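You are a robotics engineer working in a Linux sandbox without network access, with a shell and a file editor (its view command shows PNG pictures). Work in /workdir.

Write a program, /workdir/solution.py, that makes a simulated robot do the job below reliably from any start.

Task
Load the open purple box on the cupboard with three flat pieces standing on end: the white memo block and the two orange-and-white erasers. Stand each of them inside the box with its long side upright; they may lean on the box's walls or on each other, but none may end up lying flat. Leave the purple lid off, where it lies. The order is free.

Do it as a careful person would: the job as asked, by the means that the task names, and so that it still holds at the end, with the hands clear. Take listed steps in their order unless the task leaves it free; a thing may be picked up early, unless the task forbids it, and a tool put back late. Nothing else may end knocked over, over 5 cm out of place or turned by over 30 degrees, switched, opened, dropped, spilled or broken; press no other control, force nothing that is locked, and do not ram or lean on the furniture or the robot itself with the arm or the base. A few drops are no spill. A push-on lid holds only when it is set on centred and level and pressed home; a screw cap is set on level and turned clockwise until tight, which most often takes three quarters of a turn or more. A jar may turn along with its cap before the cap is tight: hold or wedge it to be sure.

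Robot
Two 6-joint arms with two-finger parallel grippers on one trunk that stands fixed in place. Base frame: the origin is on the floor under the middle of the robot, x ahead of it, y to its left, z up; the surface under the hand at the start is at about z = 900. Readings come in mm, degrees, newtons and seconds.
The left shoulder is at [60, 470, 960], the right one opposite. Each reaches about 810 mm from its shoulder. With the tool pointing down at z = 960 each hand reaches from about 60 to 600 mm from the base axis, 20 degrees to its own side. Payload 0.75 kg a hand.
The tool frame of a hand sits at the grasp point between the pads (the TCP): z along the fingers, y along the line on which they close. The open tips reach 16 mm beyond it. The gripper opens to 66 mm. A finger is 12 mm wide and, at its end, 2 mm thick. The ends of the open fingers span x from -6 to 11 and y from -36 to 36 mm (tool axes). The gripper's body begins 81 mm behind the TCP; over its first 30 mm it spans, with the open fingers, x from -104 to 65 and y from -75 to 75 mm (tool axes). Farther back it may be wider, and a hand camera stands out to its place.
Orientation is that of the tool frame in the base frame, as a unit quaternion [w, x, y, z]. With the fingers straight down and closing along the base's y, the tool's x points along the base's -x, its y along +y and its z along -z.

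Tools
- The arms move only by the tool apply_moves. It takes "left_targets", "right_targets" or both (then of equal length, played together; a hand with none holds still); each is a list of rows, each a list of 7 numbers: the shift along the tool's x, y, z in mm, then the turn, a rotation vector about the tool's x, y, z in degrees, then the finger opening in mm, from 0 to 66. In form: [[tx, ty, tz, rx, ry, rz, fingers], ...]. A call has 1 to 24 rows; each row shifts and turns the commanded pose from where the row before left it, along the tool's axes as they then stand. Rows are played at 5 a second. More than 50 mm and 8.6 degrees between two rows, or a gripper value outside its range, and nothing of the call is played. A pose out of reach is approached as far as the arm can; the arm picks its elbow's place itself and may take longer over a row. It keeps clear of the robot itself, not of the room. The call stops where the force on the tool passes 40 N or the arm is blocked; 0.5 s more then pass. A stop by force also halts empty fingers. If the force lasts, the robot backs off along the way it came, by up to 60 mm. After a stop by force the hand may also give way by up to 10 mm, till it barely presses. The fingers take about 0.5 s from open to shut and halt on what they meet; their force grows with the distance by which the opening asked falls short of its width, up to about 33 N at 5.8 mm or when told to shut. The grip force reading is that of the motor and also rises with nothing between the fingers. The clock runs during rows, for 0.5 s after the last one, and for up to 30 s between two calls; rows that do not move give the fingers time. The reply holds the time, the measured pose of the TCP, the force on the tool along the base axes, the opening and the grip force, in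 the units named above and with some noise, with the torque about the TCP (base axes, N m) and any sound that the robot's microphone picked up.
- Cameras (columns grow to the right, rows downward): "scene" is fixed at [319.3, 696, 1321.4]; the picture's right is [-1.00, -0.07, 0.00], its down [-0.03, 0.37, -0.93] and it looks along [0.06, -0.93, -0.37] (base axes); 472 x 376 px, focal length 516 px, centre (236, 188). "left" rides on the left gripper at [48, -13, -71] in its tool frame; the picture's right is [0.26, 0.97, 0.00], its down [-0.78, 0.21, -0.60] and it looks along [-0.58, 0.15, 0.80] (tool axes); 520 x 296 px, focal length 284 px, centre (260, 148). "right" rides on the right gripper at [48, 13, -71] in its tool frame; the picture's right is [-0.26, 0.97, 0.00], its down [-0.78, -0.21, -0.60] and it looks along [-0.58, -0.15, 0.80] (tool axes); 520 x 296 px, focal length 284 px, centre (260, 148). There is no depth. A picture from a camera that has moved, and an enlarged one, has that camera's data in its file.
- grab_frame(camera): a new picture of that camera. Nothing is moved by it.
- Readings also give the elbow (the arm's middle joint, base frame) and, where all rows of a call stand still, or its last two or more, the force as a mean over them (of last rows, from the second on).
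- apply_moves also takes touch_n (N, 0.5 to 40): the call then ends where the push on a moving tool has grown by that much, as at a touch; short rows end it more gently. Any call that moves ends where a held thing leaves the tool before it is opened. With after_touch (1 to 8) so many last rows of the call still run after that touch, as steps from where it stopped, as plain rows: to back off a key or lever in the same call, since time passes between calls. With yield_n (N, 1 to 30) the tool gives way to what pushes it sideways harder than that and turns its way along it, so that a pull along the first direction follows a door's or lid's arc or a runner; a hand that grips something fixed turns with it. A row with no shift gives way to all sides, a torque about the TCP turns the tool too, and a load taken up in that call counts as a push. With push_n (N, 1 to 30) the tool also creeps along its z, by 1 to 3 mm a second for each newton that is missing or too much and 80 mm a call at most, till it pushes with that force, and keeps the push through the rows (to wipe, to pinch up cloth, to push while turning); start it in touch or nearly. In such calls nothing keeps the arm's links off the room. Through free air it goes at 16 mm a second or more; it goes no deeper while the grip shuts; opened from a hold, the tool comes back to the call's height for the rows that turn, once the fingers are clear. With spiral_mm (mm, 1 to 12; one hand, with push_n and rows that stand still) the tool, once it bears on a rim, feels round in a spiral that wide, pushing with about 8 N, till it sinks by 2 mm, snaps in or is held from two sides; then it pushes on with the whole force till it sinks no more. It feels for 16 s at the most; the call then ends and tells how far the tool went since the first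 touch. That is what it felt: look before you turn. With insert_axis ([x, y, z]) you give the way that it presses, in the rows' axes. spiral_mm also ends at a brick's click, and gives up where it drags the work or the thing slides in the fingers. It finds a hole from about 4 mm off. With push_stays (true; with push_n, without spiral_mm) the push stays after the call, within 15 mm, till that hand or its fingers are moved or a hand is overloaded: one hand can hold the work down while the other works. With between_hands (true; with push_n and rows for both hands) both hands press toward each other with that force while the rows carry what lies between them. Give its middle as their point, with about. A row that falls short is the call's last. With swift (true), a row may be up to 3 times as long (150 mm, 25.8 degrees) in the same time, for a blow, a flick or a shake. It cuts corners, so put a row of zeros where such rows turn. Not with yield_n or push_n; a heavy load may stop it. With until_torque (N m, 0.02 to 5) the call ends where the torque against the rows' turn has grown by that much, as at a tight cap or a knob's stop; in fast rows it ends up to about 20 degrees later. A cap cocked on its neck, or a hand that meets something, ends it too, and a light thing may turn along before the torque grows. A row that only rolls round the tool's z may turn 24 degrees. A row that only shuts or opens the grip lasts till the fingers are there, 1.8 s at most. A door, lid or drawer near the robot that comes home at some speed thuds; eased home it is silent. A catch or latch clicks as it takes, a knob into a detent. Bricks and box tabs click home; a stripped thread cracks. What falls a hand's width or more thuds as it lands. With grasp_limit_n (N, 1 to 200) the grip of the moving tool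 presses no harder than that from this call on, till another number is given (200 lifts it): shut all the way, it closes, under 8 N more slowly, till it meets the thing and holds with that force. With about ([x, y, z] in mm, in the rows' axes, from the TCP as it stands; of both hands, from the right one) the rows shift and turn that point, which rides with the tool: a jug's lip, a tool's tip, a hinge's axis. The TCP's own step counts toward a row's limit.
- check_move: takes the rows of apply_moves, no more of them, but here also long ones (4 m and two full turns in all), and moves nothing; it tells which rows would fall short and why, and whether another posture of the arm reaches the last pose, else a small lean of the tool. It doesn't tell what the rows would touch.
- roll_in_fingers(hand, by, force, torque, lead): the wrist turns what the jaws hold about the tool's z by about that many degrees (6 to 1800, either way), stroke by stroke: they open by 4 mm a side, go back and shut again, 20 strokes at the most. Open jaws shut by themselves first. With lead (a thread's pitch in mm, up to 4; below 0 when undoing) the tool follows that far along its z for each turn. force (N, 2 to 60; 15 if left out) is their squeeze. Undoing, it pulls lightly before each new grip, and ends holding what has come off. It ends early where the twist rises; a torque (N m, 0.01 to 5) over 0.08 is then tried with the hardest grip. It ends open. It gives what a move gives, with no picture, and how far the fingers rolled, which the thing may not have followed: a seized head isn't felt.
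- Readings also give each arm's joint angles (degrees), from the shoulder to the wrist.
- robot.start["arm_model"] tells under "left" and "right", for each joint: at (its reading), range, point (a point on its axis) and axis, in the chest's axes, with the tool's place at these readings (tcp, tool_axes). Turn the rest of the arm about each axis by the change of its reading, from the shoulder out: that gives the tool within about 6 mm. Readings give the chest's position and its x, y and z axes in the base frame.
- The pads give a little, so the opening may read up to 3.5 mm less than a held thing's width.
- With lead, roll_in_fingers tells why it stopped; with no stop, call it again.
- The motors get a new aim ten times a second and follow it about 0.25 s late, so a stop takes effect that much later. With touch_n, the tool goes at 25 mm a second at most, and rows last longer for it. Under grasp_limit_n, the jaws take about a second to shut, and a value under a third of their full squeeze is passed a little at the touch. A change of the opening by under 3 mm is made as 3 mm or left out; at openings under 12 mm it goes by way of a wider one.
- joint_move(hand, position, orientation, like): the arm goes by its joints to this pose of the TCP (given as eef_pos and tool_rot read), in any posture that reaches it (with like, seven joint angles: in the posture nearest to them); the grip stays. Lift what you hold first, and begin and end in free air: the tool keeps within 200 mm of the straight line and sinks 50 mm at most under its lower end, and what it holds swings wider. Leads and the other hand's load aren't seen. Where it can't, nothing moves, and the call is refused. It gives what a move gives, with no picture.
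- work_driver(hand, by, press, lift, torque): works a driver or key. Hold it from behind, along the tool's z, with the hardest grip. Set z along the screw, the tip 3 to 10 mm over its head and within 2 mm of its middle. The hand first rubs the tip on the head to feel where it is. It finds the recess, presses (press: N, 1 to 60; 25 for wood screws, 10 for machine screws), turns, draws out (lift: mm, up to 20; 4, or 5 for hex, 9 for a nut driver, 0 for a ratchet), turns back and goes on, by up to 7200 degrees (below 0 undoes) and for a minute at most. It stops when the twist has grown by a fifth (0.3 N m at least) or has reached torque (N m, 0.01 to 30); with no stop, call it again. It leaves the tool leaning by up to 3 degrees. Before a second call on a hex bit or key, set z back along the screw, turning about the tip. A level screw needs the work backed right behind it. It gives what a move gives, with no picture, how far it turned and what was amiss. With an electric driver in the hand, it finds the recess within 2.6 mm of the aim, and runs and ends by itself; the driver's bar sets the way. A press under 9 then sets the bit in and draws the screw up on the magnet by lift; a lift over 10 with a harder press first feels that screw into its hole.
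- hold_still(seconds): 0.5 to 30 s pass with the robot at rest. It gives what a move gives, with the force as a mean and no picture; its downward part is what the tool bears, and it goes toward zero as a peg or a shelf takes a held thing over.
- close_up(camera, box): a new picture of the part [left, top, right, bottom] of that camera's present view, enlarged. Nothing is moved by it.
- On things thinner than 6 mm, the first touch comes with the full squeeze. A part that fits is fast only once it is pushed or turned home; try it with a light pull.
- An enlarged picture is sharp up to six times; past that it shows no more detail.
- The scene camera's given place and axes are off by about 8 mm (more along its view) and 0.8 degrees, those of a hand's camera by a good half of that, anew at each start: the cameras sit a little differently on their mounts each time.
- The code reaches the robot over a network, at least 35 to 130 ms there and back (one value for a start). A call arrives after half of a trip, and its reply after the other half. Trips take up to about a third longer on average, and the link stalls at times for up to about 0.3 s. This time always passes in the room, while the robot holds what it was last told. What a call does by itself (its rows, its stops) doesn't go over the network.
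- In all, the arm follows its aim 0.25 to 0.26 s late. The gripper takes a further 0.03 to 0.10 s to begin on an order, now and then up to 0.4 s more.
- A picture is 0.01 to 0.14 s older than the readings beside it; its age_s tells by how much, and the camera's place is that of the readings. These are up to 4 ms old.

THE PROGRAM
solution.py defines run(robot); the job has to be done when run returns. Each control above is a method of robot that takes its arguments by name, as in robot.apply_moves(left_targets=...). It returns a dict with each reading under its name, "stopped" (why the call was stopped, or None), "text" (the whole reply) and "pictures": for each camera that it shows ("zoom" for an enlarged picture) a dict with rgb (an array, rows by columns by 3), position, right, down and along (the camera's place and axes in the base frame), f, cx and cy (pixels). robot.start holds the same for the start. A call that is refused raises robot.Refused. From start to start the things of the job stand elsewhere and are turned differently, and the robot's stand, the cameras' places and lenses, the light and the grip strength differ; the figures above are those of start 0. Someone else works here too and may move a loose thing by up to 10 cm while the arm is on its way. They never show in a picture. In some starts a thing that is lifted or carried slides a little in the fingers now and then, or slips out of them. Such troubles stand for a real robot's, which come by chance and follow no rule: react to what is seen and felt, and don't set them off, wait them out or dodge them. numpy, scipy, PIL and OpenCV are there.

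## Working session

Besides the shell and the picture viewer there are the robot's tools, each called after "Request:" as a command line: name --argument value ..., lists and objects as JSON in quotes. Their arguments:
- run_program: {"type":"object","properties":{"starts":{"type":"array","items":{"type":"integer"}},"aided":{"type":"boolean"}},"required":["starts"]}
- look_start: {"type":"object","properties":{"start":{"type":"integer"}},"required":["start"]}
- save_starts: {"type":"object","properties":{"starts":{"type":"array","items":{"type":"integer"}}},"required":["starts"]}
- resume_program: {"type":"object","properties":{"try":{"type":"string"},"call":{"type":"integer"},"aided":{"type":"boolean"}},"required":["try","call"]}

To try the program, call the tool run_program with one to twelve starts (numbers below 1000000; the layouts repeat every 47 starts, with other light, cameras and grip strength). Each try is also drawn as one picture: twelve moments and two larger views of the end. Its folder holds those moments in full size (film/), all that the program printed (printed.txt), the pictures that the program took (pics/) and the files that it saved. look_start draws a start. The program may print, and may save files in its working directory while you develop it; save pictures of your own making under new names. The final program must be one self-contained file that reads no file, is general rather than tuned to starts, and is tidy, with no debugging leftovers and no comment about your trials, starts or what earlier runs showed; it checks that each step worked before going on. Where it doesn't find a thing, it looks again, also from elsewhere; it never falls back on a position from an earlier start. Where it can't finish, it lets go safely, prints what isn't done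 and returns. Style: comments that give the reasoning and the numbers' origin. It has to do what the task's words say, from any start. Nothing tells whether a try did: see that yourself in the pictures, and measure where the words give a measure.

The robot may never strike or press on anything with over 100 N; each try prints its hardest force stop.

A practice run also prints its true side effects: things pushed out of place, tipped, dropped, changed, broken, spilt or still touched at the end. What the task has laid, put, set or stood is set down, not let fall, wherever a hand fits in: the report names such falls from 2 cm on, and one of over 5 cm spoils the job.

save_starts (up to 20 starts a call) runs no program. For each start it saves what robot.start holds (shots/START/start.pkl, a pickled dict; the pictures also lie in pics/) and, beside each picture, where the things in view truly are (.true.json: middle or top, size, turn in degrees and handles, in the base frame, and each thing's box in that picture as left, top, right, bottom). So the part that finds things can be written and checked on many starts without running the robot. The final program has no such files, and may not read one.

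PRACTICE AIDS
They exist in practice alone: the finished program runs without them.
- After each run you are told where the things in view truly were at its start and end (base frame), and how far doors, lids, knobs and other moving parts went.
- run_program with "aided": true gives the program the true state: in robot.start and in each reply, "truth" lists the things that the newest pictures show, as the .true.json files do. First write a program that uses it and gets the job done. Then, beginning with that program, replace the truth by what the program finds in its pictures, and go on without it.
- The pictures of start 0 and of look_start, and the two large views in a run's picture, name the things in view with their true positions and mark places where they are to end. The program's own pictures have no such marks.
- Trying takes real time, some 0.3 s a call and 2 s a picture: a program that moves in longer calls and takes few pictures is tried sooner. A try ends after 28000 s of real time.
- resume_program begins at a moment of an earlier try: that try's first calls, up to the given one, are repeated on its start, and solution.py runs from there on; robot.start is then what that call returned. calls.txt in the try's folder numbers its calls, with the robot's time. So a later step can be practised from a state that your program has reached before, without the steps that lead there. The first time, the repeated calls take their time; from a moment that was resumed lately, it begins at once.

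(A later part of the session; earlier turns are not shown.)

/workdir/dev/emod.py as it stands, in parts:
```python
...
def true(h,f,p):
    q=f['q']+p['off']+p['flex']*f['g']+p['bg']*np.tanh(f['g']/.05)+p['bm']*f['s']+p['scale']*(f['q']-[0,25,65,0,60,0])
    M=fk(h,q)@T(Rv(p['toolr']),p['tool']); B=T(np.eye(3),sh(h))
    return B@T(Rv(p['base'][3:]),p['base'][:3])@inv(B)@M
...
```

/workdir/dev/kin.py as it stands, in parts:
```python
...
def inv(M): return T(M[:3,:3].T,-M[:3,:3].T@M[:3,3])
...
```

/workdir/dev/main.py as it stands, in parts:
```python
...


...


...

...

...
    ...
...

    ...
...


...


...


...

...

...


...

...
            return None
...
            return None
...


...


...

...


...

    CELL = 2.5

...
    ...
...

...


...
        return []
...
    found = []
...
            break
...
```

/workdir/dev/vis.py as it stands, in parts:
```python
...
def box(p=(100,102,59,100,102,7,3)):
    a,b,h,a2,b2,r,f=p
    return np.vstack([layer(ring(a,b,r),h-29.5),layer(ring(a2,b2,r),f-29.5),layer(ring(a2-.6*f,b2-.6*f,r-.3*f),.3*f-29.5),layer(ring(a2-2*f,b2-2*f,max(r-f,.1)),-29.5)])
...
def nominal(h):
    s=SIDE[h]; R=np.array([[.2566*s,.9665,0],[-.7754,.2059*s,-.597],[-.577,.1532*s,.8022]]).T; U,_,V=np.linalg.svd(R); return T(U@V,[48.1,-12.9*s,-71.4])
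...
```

View /workdir/pics/t.png

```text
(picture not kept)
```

```bash
mkdir -p /workdir/src && cd /workdir/src && cat > a_head.py <<'E'
"""Stand the memo block and the two erasers on end in the open purple box.

A piece that lies flat is pinched across its width near one end, with the hand leaning towards
the other end.  Rolled over by half a turn and leant a little further, the same grasp holds the
piece upright, and the fingers stay above the box's rim while it is set down.

The joint readings are off by some degrees, so each arm is first calibrated by looking at the box
from several postures, and every grasp and placing is aimed from a fresh, close picture.

Lengths are in mm and angles in degrees.  A pose is a 4 x 4 matrix, in the base frame unless its
name or description says otherwise.
"""
import itertools
from collections import namedtuple

import cv2
import numpy as np
from scipy.spatial.transform import Rotation

TABLE = 900.0           # height of the cupboard's top, from the robot's description
DEG = np.pi / 180


class Trouble(Exception):
    """A step did not work; the message says what was seen or felt."""


# ----------------------------------------------------------------------------------- geometry

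def rot_y(angle):
    c, s = np.cos(angle * DEG), np.sin(angle * DEG)
    return np.array([[c, 0, s], [0, 1, 0], [-s, 0, c]])


def rot_z(angle):
    c, s = np.cos(angle * DEG), np.sin(angle * DEG)
    return np.array([[c, -s, 0], [s, c, 0], [0, 0, 1]])


def turn(vector):
    return Rotation.from_rotvec(vector, degrees=True).as_matrix()


def turn_vector(rotation):
    return Rotation.from_matrix(rotation).as_rotvec(degrees=True)


def pose(rotation=np.eye(3), place=(0, 0, 0)):
    matrix = np.eye(4)
    matrix[:3, :3], matrix[:3, 3] = rotation, place
    return matrix


def inverse(frame):
    return pose(frame[:3, :3].T, -frame[:3, :3].T @ frame[:3, 3])


def carry(frame, points):
    """Points given in the frame, in the axes that the frame itself is given in."""
    return points @ frame[:3, :3].T + frame[:3, 3]


def shifted(frame, shift):
    return pose(frame[:3, :3], frame[:3, 3] + shift)


def nudged(frame, change):
    """The frame shifted by change[:3] and turned about its own origin by change[3:]."""
    return pose(turn(change[3:]) @ frame[:3, :3], frame[:3, 3] + change[:3])


def difference(frame, start):
    """The change that nudges start onto frame."""
    return np.r_[frame[:3, 3] - start[:3, 3], turn_vector(frame[:3, :3] @ start[:3, :3].T)]


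def both_blocks(rotation):
    """Turns a change (shift and turn) into other axes."""
    return np.kron(np.eye(2), rotation)


def bearing(vector):
    return np.arctan2(vector[1], vector[0]) / DEG


def wrapped(angle, period=360):
    return (angle + period / 2) % period - period / 2


def ramp(value, zero, one):
    return np.clip((value - zero) / (one - zero), 0, 1)


def tool_pose(place, heading, tilt, roll=0):
    """Fingers down, then leant by tilt to point along heading; the camera is underneath at
    roll 0 and on top at roll 180."""
    return pose(rot_z(heading) @ rot_y(180 - tilt) @ rot_z(roll), place)


E
cat > b_shapes.py <<'E'
# ------------------------------------------------------------------------------------- shapes
# Sizes were measured by fitting these models to enlarged pictures.  The frame of a thing sits in
# its middle, with x along its length and z across its thickness (the box's: upwards).

def rounded_rectangle(width, depth, radius, steps=4):
    arc = np.linspace(0, np.pi / 2, steps)
    corners = [(1, 1), (-1, 1), (-1, -1), (1, -1)]
    return np.vstack([np.c_[x * (width / 2 - radius) + radius * np.cos(arc + i * np.pi / 2),
                            y * (depth / 2 - radius) + radius * np.sin(arc + i * np.pi / 2)]
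                      for i, (x, y) in enumerate(corners)])


def layers(*rings):
    """Corner points of a solid from (outline, height) pairs."""
    return np.vstack([np.c_[ring, np.full(len(ring), height)] for ring, height in rings])


def cuboid(size):
    return np.array(list(itertools.product((-.5, .5), repeat=3))) * size


def rounded_cuboid(size, radius):
    length, width, thickness = size
    rings = []
    for end, angle in itertools.product((-1, 1), (0, 45 * DEG, 90 * DEG)):
        inset = radius * (1 - np.cos(angle))
        rings.append((rounded_rectangle(length - 2 * inset, width - 2 * inset, radius - inset + .01, 3),
                      end * (thickness / 2 - radius + radius * np.sin(angle))))
    return layers(*rings)


# size: the bounding box; hull: corner points; colour: of the hull's outline;
# symmetry: the turn about z after which it looks the same; sleeve: a band round it, or None.
Kind = namedtuple("Kind", "name size hull colour symmetry sleeve")
Sleeve = namedtuple("Sleeve", "section start end")

BOX_SIZE = np.array([100, 102, 58.6])
BOX_WALL, BOX_FLOOR, BOX_CORNER = 3.0, 4.0, 7.7
BOX = Kind("box", BOX_SIZE,
           layers((rounded_rectangle(100, 102, BOX_CORNER), 29.3),
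                  (rounded_rectangle(100, 102, BOX_CORNER), -25.3),
                  (rounded_rectangle(97.6, 99.6, 6.5), -28.1),
                  (rounded_rectangle(92, 94, 3.7), -29.3)),
           "purple", 180, None)
MEMO = Kind("memo block", np.array([82, 58, 14.2]), cuboid([82, 58, 14.2]), "white", 180, None)
ERASER = Kind("eraser", np.array([62, 22, 12]), rounded_cuboid([62, 21.5, 11.3], 1.5), "white", 360,
              Sleeve(rounded_rectangle(22.3, 11.9, 1.0, 2), -29, 11))


def lying(kind, x, y, yaw):
    return pose(rot_z(yaw), (x, y, TABLE + kind.size[2] / 2))


def finger(side, opening):
    """Corner points of a finger in the tool frame, as the hand camera shows it: a wedge."""
    sections = [(16, (-1.05, 8.9), (0, 1.8)), (-30, (-17.2, 18.1), (4.3, 21.9)),
                (-50, (-24.2, 22.1), (6.2, 30.6))]
    return np.array([(x, side * (opening / 2 + y), z) for z, xs, ys in sections for x in xs for y in ys])


E
cat > c_vision.py <<'E'
# ------------------------------------------------------------------------------------- vision

def camera_frame(shot):
    """The camera's pose as the robot reports it (x right, y down, z along the view)."""
    left, _, right = np.linalg.svd(np.array([shot["right"], shot["down"], shot["along"]]).T)
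    return pose(left @ right, shot["position"])


def sample(image, pixels):
    return cv2.remap(image, pixels[..., 0].astype(np.float32), pixels[..., 1].astype(np.float32),
                     cv2.INTER_LINEAR, borderMode=cv2.BORDER_REPLICATE)


def fill_hull(mask, pixels, value=1):
    hull = cv2.convexHull(np.clip(pixels, -9000, 9000).astype(np.float32))
    cv2.fillConvexPoly(mask, np.round(hull * 8).astype(np.int32), value, shift=3)


def chroma(rgb):
    """Red and blue against green, as logarithms, which shadows hardly change; and brightness."""
    smooth = cv2.GaussianBlur(rgb, (0, 0), .8)
    logs = np.log(smooth + 4)
    return logs[..., 0] - logs[..., 1], logs[..., 2] - logs[..., 1], smooth.max(2)


class Picture:
    """A picture with a map (0 to 1) for each colour of the job, and of what is hidden."""

    WOOD = np.array([.16, -.33])    # chroma of the cupboard under neutral light

    def __init__(self, shot, cast=None):
        self.rgb = shot["rgb"].astype(np.float32)
        self.focal = shot["f"]
        self.centre = np.array([shot["cx"], shot["cy"]]) - .5
        self.hidden = np.zeros(self.rgb.shape[:2], np.float32)
        red, blue, value = chroma(self.rgb)
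        # The wood tells the camera's colour cast and exposure.
        wood = (red > .04) & (red < .33) & (blue < -.18) & (blue > -.55) & (value > 50)
        enough = wood.sum() > 2000
        if cast is None:
            cast = np.array([np.median(red[wood]), np.median(blue[wood])]) - self.WOOD if enough else np.zeros(2)
        self.cast = cast
        red, blue = red - cast[0], blue - cast[1]
        value = value / (np.median(value[wood]) if enough else 100)
        # White reads (-.06, -.02), orange (.65, -1.3), purple (.25, .38); shadowed white leans
        # halfway to the wood.  The fingers are under .4 of the wood's brightness.
        maps = dict(white=ramp(blue - red, -.5, -.2) * ramp(red + blue, .45, .2) * ramp(value, .15, .28),
                    orange=ramp(red - blue, .75, 1.3) * ramp(red, .25, .45),
                    purple=ramp(red + blue, 0, .4) * ramp(blue, -.15, .1),
                    wood=ramp(red - blue, .2, .35) * ramp(red - blue, 1.1, .9) * ramp(red, .02, .08),
                    dark=ramp(value, .62, .38))
        self.colour = {name: image.astype(np.float32) for name, image in maps.items()}

    def project(self, points):
        """Pixels of points given in the camera's frame."""
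        return points[..., :2] / np.maximum(points[..., 2:], 1) * self.focal + self.centre

    def inside(self, pixels, margin=0):
        return ((pixels >= margin) & (pixels <= np.array(self.hidden.shape[::-1]) - 1 - margin)).all(-1)

    def hide(self, points, margin=2):
        """Marks what a convex solid (camera's frame) covers."""
        mask = np.zeros(self.hidden.shape, np.uint8)
        fill_hull(mask, self.project(points))
        self.hidden = np.maximum(self.hidden, cv2.dilate(mask, np.ones((2 * margin + 1,) * 2, np.uint8)))


def along_edges(picture, starts, ends, inner):
    """Points every few pixels along edges (camera's frame), with the picture's normals that point
    away from the pixel inner."""
    first, last = picture.project(starts), picture.project(ends)
    lengths = np.linalg.norm(last - first, axis=1) + 1e-9
    normals = (last - first)[:, ::-1] * [1, -1] / lengths[:, None]
    normals *= np.sign(((first - inner) * normals).sum(1))[:, None]
    total = np.r_[0, np.cumsum(lengths)]
    marks = np.arange(1, total[-1], max(4, total[-1] / 600))
    edge = np.searchsorted(total, marks, "right") - 1
    share = ((marks - total[edge]) / lengths[edge])[:, None]
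    near, far = starts[edge], ends[edge]
    share = share / far[:, 2:] / ((1 - share) / near[:, 2:] + share / far[:, 2:])   # perspective
    return near + share * (far - near), normals[edge]


def silhouette(picture, points):
    pixels = picture.project(points)
    ring = points[cv2.convexHull(pixels.astype(np.float32), returnPoints=False).ravel()]
    return along_edges(picture, ring, np.roll(ring, -1, 0), pixels.mean(0))


def outlines(picture, kind, seen):
    """(colour, points, normals) of each outline that the thing shows at the pose seen."""
    points, normals = silhouette(picture, carry(seen, kind.hull))
    if kind.sleeve is None:
        return [(kind.colour, points, normals)]
    section, start, end = kind.sleeve
    along = carry(inverse(seen), points)[:, 0]
    bare = (along < start - .5) | (along > end + 1)
    found = [(kind.colour, points[bare], normals[bare])]
    # The sleeve's outline is the border of those of its faces that look towards the camera.
    count = len(section)
    rings = [carry(seen, np.c_[np.full(count, x), section]) for x in (start, end)]
    step = np.roll(section, -1, 0) - section
    facing = ((inverse(seen)[1:3, 3] - section) * step[:, ::-1] * [1, -1]).sum(1) > 0
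    faces, rims = np.flatnonzero(facing), np.flatnonzero(facing != np.roll(facing, 1))
    if len(faces):
        starts = np.vstack([rings[0][faces], rings[1][faces], rings[0][rims]])
        ends = np.vstack([rings[0][(faces + 1) % count], rings[1][(faces + 1) % count], rings[1][rims]])
        found.append(("orange", *along_edges(picture, starts, ends, picture.project(starts).mean(0))))
    return found


def find_edges(picture, colour, points, normals, reach):
    """Where the colour ends, within reach pixels along each normal.  Returns the places, which of
    them were found, and which could have been (in view and not hidden)."""
    pixels = picture.project(points)
    steps = np.arange(-reach - 3, reach + 4.)
    profile = sample(picture.colour[colour], pixels[:, None] + normals[:, None] * steps[:, None])
    sums = np.c_[np.zeros(len(profile)), np.cumsum(profile, 1)]
    at = np.arange(3, len(steps) - 3)
    drop = (sums[:, at] - sums[:, at - 3] - sums[:, at + 4] + sums[:, at + 1]) / 3
    best = np.argmax(drop * (1 - .3 * (steps[at] / (reach + .1)) ** 2), 1)
    edges = pixels + normals * steps[at][best][:, None]
    # To a fraction of a pixel: how much of a short line across the edge has the inner colour.
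    across = np.arange(-3.5, 3.6, .5)[:, None]
    for _ in range(2):
        line = sample(picture.rgb, edges[:, None] + normals[:, None] * across)
        outer = line[:, -3:].mean(1)
        contrast = line[:, :3].mean(1) - outer
        strength = (contrast ** 2).sum(1) + 1e-6
        share = np.clip(((line[:, 2:-2] - outer[:, None]) * contrast[:, None]).sum(2) / strength[:, None], -.2, 1.2)
        edges = edges + normals * np.clip((share.mean(1) - .5) * 5.5, -1.5, 1.5)[:, None]

    def in_view(places):
        covered = sample(picture.hidden, places[:, None] + normals[:, None] * across[::7]).max(1)
        return picture.inside(places, 4) & (covered < .5)

    visible = in_view(pixels)
    return edges, visible & in_view(edges) & (drop[np.arange(len(best)), best] > .35) & (strength > 80), visible


# seen: the thing's pose in the camera's frame; weight: the inverse covariance of a change of it;
# match: the share of its visible outline that lies on an edge; shown: the share that is visible.
Fit = namedtuple("Fit", "seen weight match shown")


def fit_outline(picture, trace, guess, spread, reaches):
    """Moves the outlines trace(pose) onto the picture's edges, narrowing the search pass by pass.
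    spread is the covariance of the guess.  Returns None if hardly any edge is found."""
    seen, prior = guess, np.linalg.inv(spread)
    for reach in reaches:
        parts = [(points, normals, *find_edges(picture, colour, points, normals, reach))
                 for colour, points, normals in trace(seen) if len(points)]
        if not parts:
            return None
        points, normals, edges, found, visible = (np.concatenate(column) for column in zip(*parts))
        if found.sum() < 8:
            return None
        own, normals, edges = carry(inverse(seen), points[found]), normals[found], edges[found]
        for _ in range(3):
            points = carry(seen, own)
            miss = ((edges - picture.project(points)) * normals).sum(1)
            depth = points[:, 2:]
            slope = np.c_[normals, -(normals * points[:, :2]).sum(1) / depth[:, 0]] * picture.focal / depth
            slope = np.c_[slope, np.cross(points - seen[:3, 3], slope) * DEG]
            # An edge point is good to .3 px, but neighbours err alike: count twenty at the most.
            trust = min(1, 20 / len(miss)) / .3 ** 2 / (1 + (miss / max(.5, reach / 4)) ** 2)
            weight = slope.T @ (slope * trust[:, None])
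            seen = nudged(seen, np.linalg.solve(weight + prior, slope.T @ (trust * miss) - prior @ difference(seen, guess)))
    # On an edge means within a pixel, or within the .3 mm to which the models are true.
    on_edge = np.abs(miss) < max(1, .3 * picture.focal / np.median(depth))
    return Fit(seen, weight, on_edge.sum() / visible.sum(), visible.mean())


def fit_thing(picture, kind, guess, spread, slack):
    """Fits a thing whose guessed outline may be up to slack mm off."""
    first = np.clip(slack * picture.focal / guess[2, 3], 3, 40)
    reaches = np.round(np.geomspace(first, 2, 7)).astype(int)
    return fit_outline(picture, lambda seen: outlines(picture, kind, seen), guess, spread, [reaches[0], *reaches])


def fit_mount(picture, mount, opening):
    """The camera's pose in the tool frame, from where the fingertips are in its picture."""
    def trace(tool):
        for side in (-1, 1):
            points, normals = silhouette(picture, carry(tool, finger(side, opening)))
            tip = carry(inverse(tool), points)[:, 2] > -18      # farther back the wedge is not true
            yield "dark", points[tip], normals[tip]

    # The description gives about 4 mm and half a degree for the mount's error.
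    fit = fit_outline(picture, trace, inverse(mount), np.diag([3, 3, 3, .5, .5, .5]) ** 2, (25, 20, 12, 8, 5, 3, 3, 2))
    return inverse(fit.seen) if fit and fit.match > .5 else None


class Overhead:
    """A picture redrawn on a level plane as seen from above, where a thing has one size everywhere."""

    CELL = 2.5

    def __init__(self, picture, camera, height, low, high):
        self.picture, self.camera, self.height, self.low = picture, camera, height, np.array(low, float)
        xs, ys = np.meshgrid(*(np.arange(a, b, self.CELL) for a, b in zip(low, high)))
        points = carry(inverse(camera), np.dstack([xs, ys, np.full(xs.shape, height)]))
        self.pixels = picture.project(points)
        self.known = (picture.inside(self.pixels) & (points[..., 2] > 20)
                      & (sample(picture.hidden, self.pixels) < .5)).astype(np.float32)

    def colour(self, name):
        return sample(self.picture.colour[name], self.pixels) * self.known

    def cells(self, points):
        """Where points appear on the plane, looking from the camera."""
        eye = self.camera[:3, 3]
        rays = points - eye
        return (eye[:2] + rays[:, :2] * (self.height - eye[2]) / np.minimum(rays[:, 2:], -1) - self.low) / self.CELL

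    def scores(self, kind, place):
        """How well the thing, looking as it would at place, fits each cell: (score, yaw) maps."""
        middle = self.cells(lying(kind, *place, 0)[None, :3, 3])[0]
        solids = [(kind.colour, kind.hull)]
        if kind.sleeve:
            section, start, end = kind.sleeve
            solids.append(("orange", layers((section, start), (section, end))[:, [2, 0, 1]]))
        signed = {colour: 2 * self.colour(colour) - self.known for colour, _ in solids}
        yaws, maps = np.arange(0, kind.symmetry if kind is not BOX else 90, 10), []
        for yaw in yaws:
            drawn = [self.cells(carry(lying(kind, *place, yaw), points)) - middle for _, points in solids]
            half = min(int(np.abs(drawn[0]).max()) + 5, 100)
            stencil = np.zeros((2 * half + 1,) * 2, np.uint8)
            for label, cells in enumerate(drawn, 1):
                fill_hull(stencil, cells + half, label)
            # Each colour counts for the thing inside its own part, and against it just outside.
            border = (cv2.dilate(stencil, np.ones((7, 7), np.uint8)) > 0) & (stencil == 0)
            score = sum(cv2.filter2D(signed[colour], -1, (stencil == label).astype(np.float32), borderType=cv2.BORDER_CONSTANT)
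                        - cv2.filter2D(np.maximum(signed[colour], 0), -1, border.astype(np.float32), borderType=cv2.BORDER_CONSTANT)
                        for label, (colour, _) in enumerate(solids, 1))
            maps.append(score / np.count_nonzero(stencil))
        return np.max(maps, 0), yaws[np.argmax(maps, 0)]


def search(picture, camera, kind, low, high):
    """Poses between the corners low and high where the thing may lie on the cupboard, best first."""
    height = TABLE + kind.size[2] / 2
    plan = Overhead(picture, camera, height, np.subtract(low, 60), np.add(high, 60))
    coloured = cv2.blur(plan.colour("orange" if kind.sleeve else kind.colour), (5, 5))
    if coloured.max() < .5:
        return []
    score, _ = plan.scores(kind, plan.low + np.argwhere(coloured > .5).mean(0)[::-1] * plan.CELL)
    found = []
    for _ in range(4):
        row, column = np.unravel_index(np.argmax(score), score.shape)
        if score[row, column] < .1:
            break
        cv2.circle(score, (int(column), int(row)), int(kind.size[0] * .7 / plan.CELL), -1, -1)
        # How much of its sides a thing shows depends on where it is, so score it again there.
        place = plan.low + np.array([column, row]) * plan.CELL
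        near = Overhead(picture, camera, height, place - 1.5 * kind.size[0], place + 1.5 * kind.size[0])
        local, yaws = near.scores(kind, place)
        around = np.zeros(local.shape, np.uint8)
        cv2.circle(around, (len(local) // 2,) * 2, int(kind.size[0] * .4 / near.CELL), 1, -1)
        _, best, _, (column, row) = cv2.minMaxLoc(local, around)
        if best > .25:
            found.append((best, lying(kind, *(near.low + np.array([column, row]) * near.CELL), yaws[row, column])))
    return [place for _, place in sorted(found, key=lambda entry: -entry[0])]


E
cat > ../build.sh <<'E'
#!/bin/sh
cd /workdir && cat src/[a-z]_*.py > dev/main.py
E
chmod +x ../build.sh; ../build.sh; cd ../dev; cat > dbg.py <<'E'
import main as m, numpy as np, cv2, pickle
np.set_printoptions(linewidth=200,suppress=True)
def image(p,sc=1):
    im=(255*(p.rgb[:,:,::-1]/255)**.7).astype(np.uint8); im[p.hidden>.5]=im[p.hidden>.5]//2+np.array([50,0,0],np.uint8)
    return cv2.resize(im,None,fx=sc,fy=sc,interpolation=cv2.INTER_CUBIC) if sc!=1 else im.copy()
def draw(im,p,kind,Z,col=(0,255,0),sc=1):
    for c,X,n in m.outlines(p,kind,Z):
        for u in (p.project(X)+.5)*sc-.5:
            if abs(u).max()<5000: cv2.circle(im,tuple(np.round(u).astype(int)),0 if sc==1 else 1,col,-1)
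    return im
def text(im,s,y=12): cv2.putText(im,s,(2,y),0,.42,(0,255,255),1,cv2.LINE_AA); return im
def sheet(ims,name,n=3):
    ims=list(ims)
    while len(ims)%n: ims.append(ims[0]*0)
    cv2.imwrite('/workdir/pics/'+name,np.vstack([np.hstack(ims[i:i+n]) for i in range(0,len(ims),n)]))
def truth(t):
    k={'memo block':m.MEMO,'eraser':m.ERASER,'slot box':m.BOX}.get(t['name'])
    if k is None or 'centre' not in t: return None,None
    return k,m.pose(m.rot_z(t['yaw']+(90 if k is m.MEMO else 0)),t['centre'])
E
cat > t2.py <<'E'
from dbg import *
import os,json,time,kin
from vis import nominal
mounts=pickle.load(open('mounts.pkl','rb')); ims=[]
for s in sorted(int(x) for x in os.listdir('../shots')):
    d=pickle.load(open(f'../shots/{s}/start.pkl','rb'))
    for h in('left','right'):
        p=m.Picture(d['pictures'][h]); mt=m.fit_mount(p,nominal(h),d[h+'_opening'])
        out='%d %s mount %s'%(s,h,None if mt is None else np.round(m.difference(mt,mounts[s,h]),1))
        mt=mounts[s,h]
        for sg in(-1,1): p.hide(m.carry(m.inverse(mt),m.finger(sg,66)))
        cam=m.camera_frame(d['pictures'][h])@m.inverse(nominal(h))@mt; im=image(p); t=time.time()
        tr=[truth(x) for x in json.load(open(f'../shots/{s}/pics/000_{h}.true.json'))['things']]
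        for k in (m.BOX,m.MEMO,m.ERASER):
            for O in m.search(p,cam,k,(280,-400),(780,450)):
                B=m.both_blocks(cam[:3,:3].T); f=m.fit_thing(p,k,m.inverse(cam)@O,B@np.diag([20,20,15,3,3,10.])**2@B.T,8)
                e=min([np.linalg.norm(o[:2,3]-O[:2,3]) for kk,o in tr if kk is k]+[999])
                out+=' | %s %.0f %s'%(k.name[:4],e,f and '%.2f/%.2f'%(f.match,f.shown)); draw(im,p,k,m.inverse(cam)@O,(0,0,255))
                if f: draw(im,p,k,f.seen)
        print(out,'%.1fs'%(time.time()-t)); ims.append(text(im,f'{s} {h}'))
sheet(ims[:12],'m1.png'); sheet(ims[12:24],'m2.png')
E
python3 t2.py
```

```text
0 left mount [ 0.1  0.1 -0.1  0.   0.   0. ] | memo 23 0.98/0.78 | memo 292 0.42/1.00 | memo 322 0.17/1.00 | memo 319 0.20/1.00 | eras 17 0.80/1.00 1.5s
0 right mount [ 0.1 -0.  -0.1 -0.  -0.  -0. ] | box 36 0.92/0.75 | box 68 0.90/0.75 | box 61 0.12/0.73 | box 134 0.37/0.57 | memo 435 0.92/0.31 | memo 448 None | memo 27 1.00/0.44 | memo 427 0.62/0.43 | eras 27 0.78/1.00 1.6s
1 left mount [ 0.1  0.1 -0.2  0.1 -0.   0. ] | memo 22 0.95/1.00 | memo 220 0.60/0.53 | memo 179 0.24/1.00 | memo 178 0.46/1.00 1.6s
1 right mount [ 0.  -0.1 -0.1 -0.   0.  -0. ] | box 15 0.95/0.58 | box 43 0.95/0.58 | box 29 0.41/0.63 | box 40 None | memo 481 None | memo 548 None | memo 497 0.18/1.00 | memo 495 0.20/1.00 | eras 26 0.79/0.65 1.5s
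3 left mount [ 0.1  0.3 -0.2  0.1 -0.   0.1] | memo 5 0.94/1.00 | memo 221 0.30/0.61 | memo 244 0.49/1.00 | memo 234 0.29/1.00 | eras 4 0.78/1.00 1.2s
3 right mount [ 0.  -0.2 -0.1 -0.1  0.1 -0.1] | box 19 0.97/1.00 | box 38 0.96/1.00 | box 38 0.97/1.00 | memo 429 0.47/0.51 | memo 424 0.56/0.47 | memo 526 None | memo 515 None | eras 17 0.76/1.00 1.5s
4 left mount [ 0.2  0.2 -0.1  0.1 -0.1  0.1] | box 17 0.96/0.75 | box 22 0.96/0.75 | box 39 0.96/0.75 | box 24 1.00/0.74 | memo 19 1.00/0.97 | memo 195 0.45/1.00 | memo 164 None | memo 192 0.23/1.00 | eras 12 0.74/1.00 1.4s
4 right mount [ 0.  -0.1 -0.1 -0.1  0.  -0. ] | box 29 0.98/0.53 | box 33 0.95/0.54 | box 59 0.45/0.56 | box 253 0.87/0.45 | memo 520 0.77/0.34 | memo 518 0.71/0.37 | memo 520 0.67/0.39 | memo 532 None | eras 15 0.77/1.00 1.7s
6 left mount [ 0.1  0.2 -0.2  0.1  0.   0.1] | memo 9 1.00/1.00 | memo 268 0.50/0.65 | memo 243 0.34/0.89 | memo 234 0.31/1.00 | eras 6 0.72/1.00 | eras 7 0.96/0.31 2.1s
6 right mount [ 0.  -0.1 -0.1 -0.   0.  -0. ] | memo 694 None | memo 703 None | memo 721 None | memo 710 None 0.5s
7 left mount [ 0.1  0.2 -0.2  0.1 -0.   0.1] | memo 366 0.52/0.64 | memo 360 0.42/0.79 | memo 377 0.52/0.61 | memo 393 None 0.6s
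7 right mount [ 0.1 -0.1 -0.1 -0.1 -0.  -0.1] | box 19 0.98/0.60 | box 25 0.98/0.58 | memo 475 0.24/1.00 | memo 499 None | memo 566 None | memo 533 None | eras 11 0.84/0.24 1.5s
8 left mount [ 0.2  0.3 -0.2  0.2 -0.1  0.1] | memo 16 1.00/1.00 | memo 199 0.38/0.93 | memo 216 0.40/0.79 | memo 209 0.35/0.74 0.4s
8 right mount [ 0.1 -0.1 -0.1 -0.  -0.  -0. ] | box 40 1.00/0.46 | box 69 1.00/0.46 | box 14 1.00/0.46 | box 50 None | memo 536 None | memo 506 0.24/1.00 | memo 586 None | memo 518 0.17/1.00 1.6s
9 left mount [ 0.1  0.2 -0.1  0.1 -0.   0.1] 0.0s
9 right mount [ 0.  -0.1 -0.1 -0.  -0.  -0. ] | box 30 1.00/0.35 | memo 418 None | memo 500 None | memo 411 0.22/1.00 | memo 412 0.38/0.65 1.5s
10 left mount [ 0.1 -0.1 -0.  -0.1 -0.  -0. ] 0.0s
10 right mount [ 0.   0.1 -0.1  0.   0.   0. ] | memo 521 0.25/0.83 | memo 668 None | memo 247 0.34/0.92 | memo 300 0.32/1.00 | eras 28 0.78/1.00 1.4s
11 left mount [ 0.1  0.2 -0.2  0.1 -0.   0.1] | memo 14 1.00/1.00 | memo 201 0.57/0.62 | memo 180 0.48/1.00 | memo 226 0.59/0.61 | eras 12 0.84/0.50 1.2s
11 right mount [ 0.  0. -0. -0.  0.  0.] | box 30 1.00/0.73 | box 60 1.00/0.73 | box 23 0.61/0.82 | box 58 0.45/0.64 | memo 233 0.62/0.54 | memo 605 None | memo 433 0.39/0.66 | memo 497 None | eras 19 0.90/0.29 | eras 17 0.76/0.64 1.6s
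12 left mount [ 0.1  0.1 -0.1  0.1 -0.   0. ] | memo 232 0.54/0.62 | memo 116 0.42/1.00 | memo 210 0.27/0.75 | memo 164 None 0.5s
12 right mount [-1.2  3.3  3.6  0.5  0.4  2.4] | memo 643 None | memo 710 None | memo 731 None | memo 760 None 0.3s
13 left mount [ 0.1 -0.  -0.  -0.  -0.  -0. ] | memo 48 1.00/1.00 | memo 216 0.86/0.37 | memo 230 None | memo 224 0.41/0.69 | eras 39 0.78/1.00 1.3s
13 right mount [-0.   0.1 -0.1  0.   0.1  0. ] | box 24 1.00/0.63 | box 52 1.00/0.63 | box 24 1.00/0.62 | box 38 0.39/0.53 | memo 414 0.27/0.98 | memo 430 None | memo 539 None | memo 408 0.24/1.00 | eras 16 0.85/0.74 1.5s
15 left mount [ 0.1  0.3 -0.1  0.1 -0.   0.1] | box 11 0.95/0.45 | box 38 0.97/0.45 | memo 9 1.00/1.00 | memo 374 0.53/0.53 | memo 143 0.44/1.00 | memo 121 0.47/1.00 | eras 6 0.71/1.00 1.4s
15 right mount [ 0.  -0.2 -0.1 -0.1  0.  -0.1] | box 6 1.00/0.74 | box 30 1.00/0.74 | box 33 0.77/0.76 | box 23 0.29/0.54 | memo 552 0.38/0.67 | memo 540 0.26/1.00 | memo 584 None | memo 537 0.30/0.90 | eras 3 0.74/1.00 1.4s
16 left mount [ 0.  -0.1 -0.1 -0.   0.  -0. ] 0.2s
16 right mount [-0.  -0.1 -0.1 -0.   0.1 -0. ] | box 10 0.91/0.94 | box 31 0.89/0.94 | box 35 0.91/0.94 | memo 314 0.49/0.90 | memo 507 0.31/0.88 | memo 507 0.24/1.00 | memo 580 None | eras 5 0.94/0.53 1.5s
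17 left mount [ 0.1  0.2 -0.2  0.1  0.   0.1] | memo 8 1.00/1.00 | memo 414 0.50/0.82 | memo 296 0.44/1.00 | memo 265 0.50/1.00 | eras 5 0.75/1.00 1.4s
17 right mount [ 0.   0.1 -0.1  0.   0.   0. ] | box 28 0.96/0.66 | box 22 1.00/0.67 | box 59 0.96/0.65 | box 51 1.00/0.67 | memo 576 None | memo 555 0.42/0.62 | memo 531 0.33/0.75 | memo 567 None 0.8s
18 left mount [ 0.1  0.2 -0.2  0.1  0.   0.1] | box 27 0.95/0.31 | box 50 0.36/0.34 | box 40 0.86/0.32 | memo 17 1.00/1.00 | memo 332 0.35/0.86 | memo 355 None | memo 315 0.27/0.82 | eras 21 0.72/1.00 | eras 27 1.00/0.31 1.6s
18 right mount [ 0.  -0.1 -0.1 -0.   0.  -0. ] | box 37 0.93/0.63 | box 70 0.43/0.57 | box 19 0.95/0.64 | memo 461 None | memo 442 0.26/1.00 | memo 430 0.32/0.88 | memo 483 None | eras 16 0.75/1.00 1.5s
19 left mount [-1.6 -1.   5.   0.1 -0.1 -0.4] | memo 25 1.00/1.00 | memo 161 0.34/1.00 | memo 173 0.36/0.89 | memo 270 0.42/0.79 | eras 6 0.79/0.48 1.2s
19 right mount [ 0.1  0.  -0.2  0.   0.  -0. ] | box 15 1.00/0.39 | memo 532 None | memo 434 0.22/1.00 | memo 431 None | memo 423 0.25/1.00 | eras 10 0.73/0.46 1.6s
```

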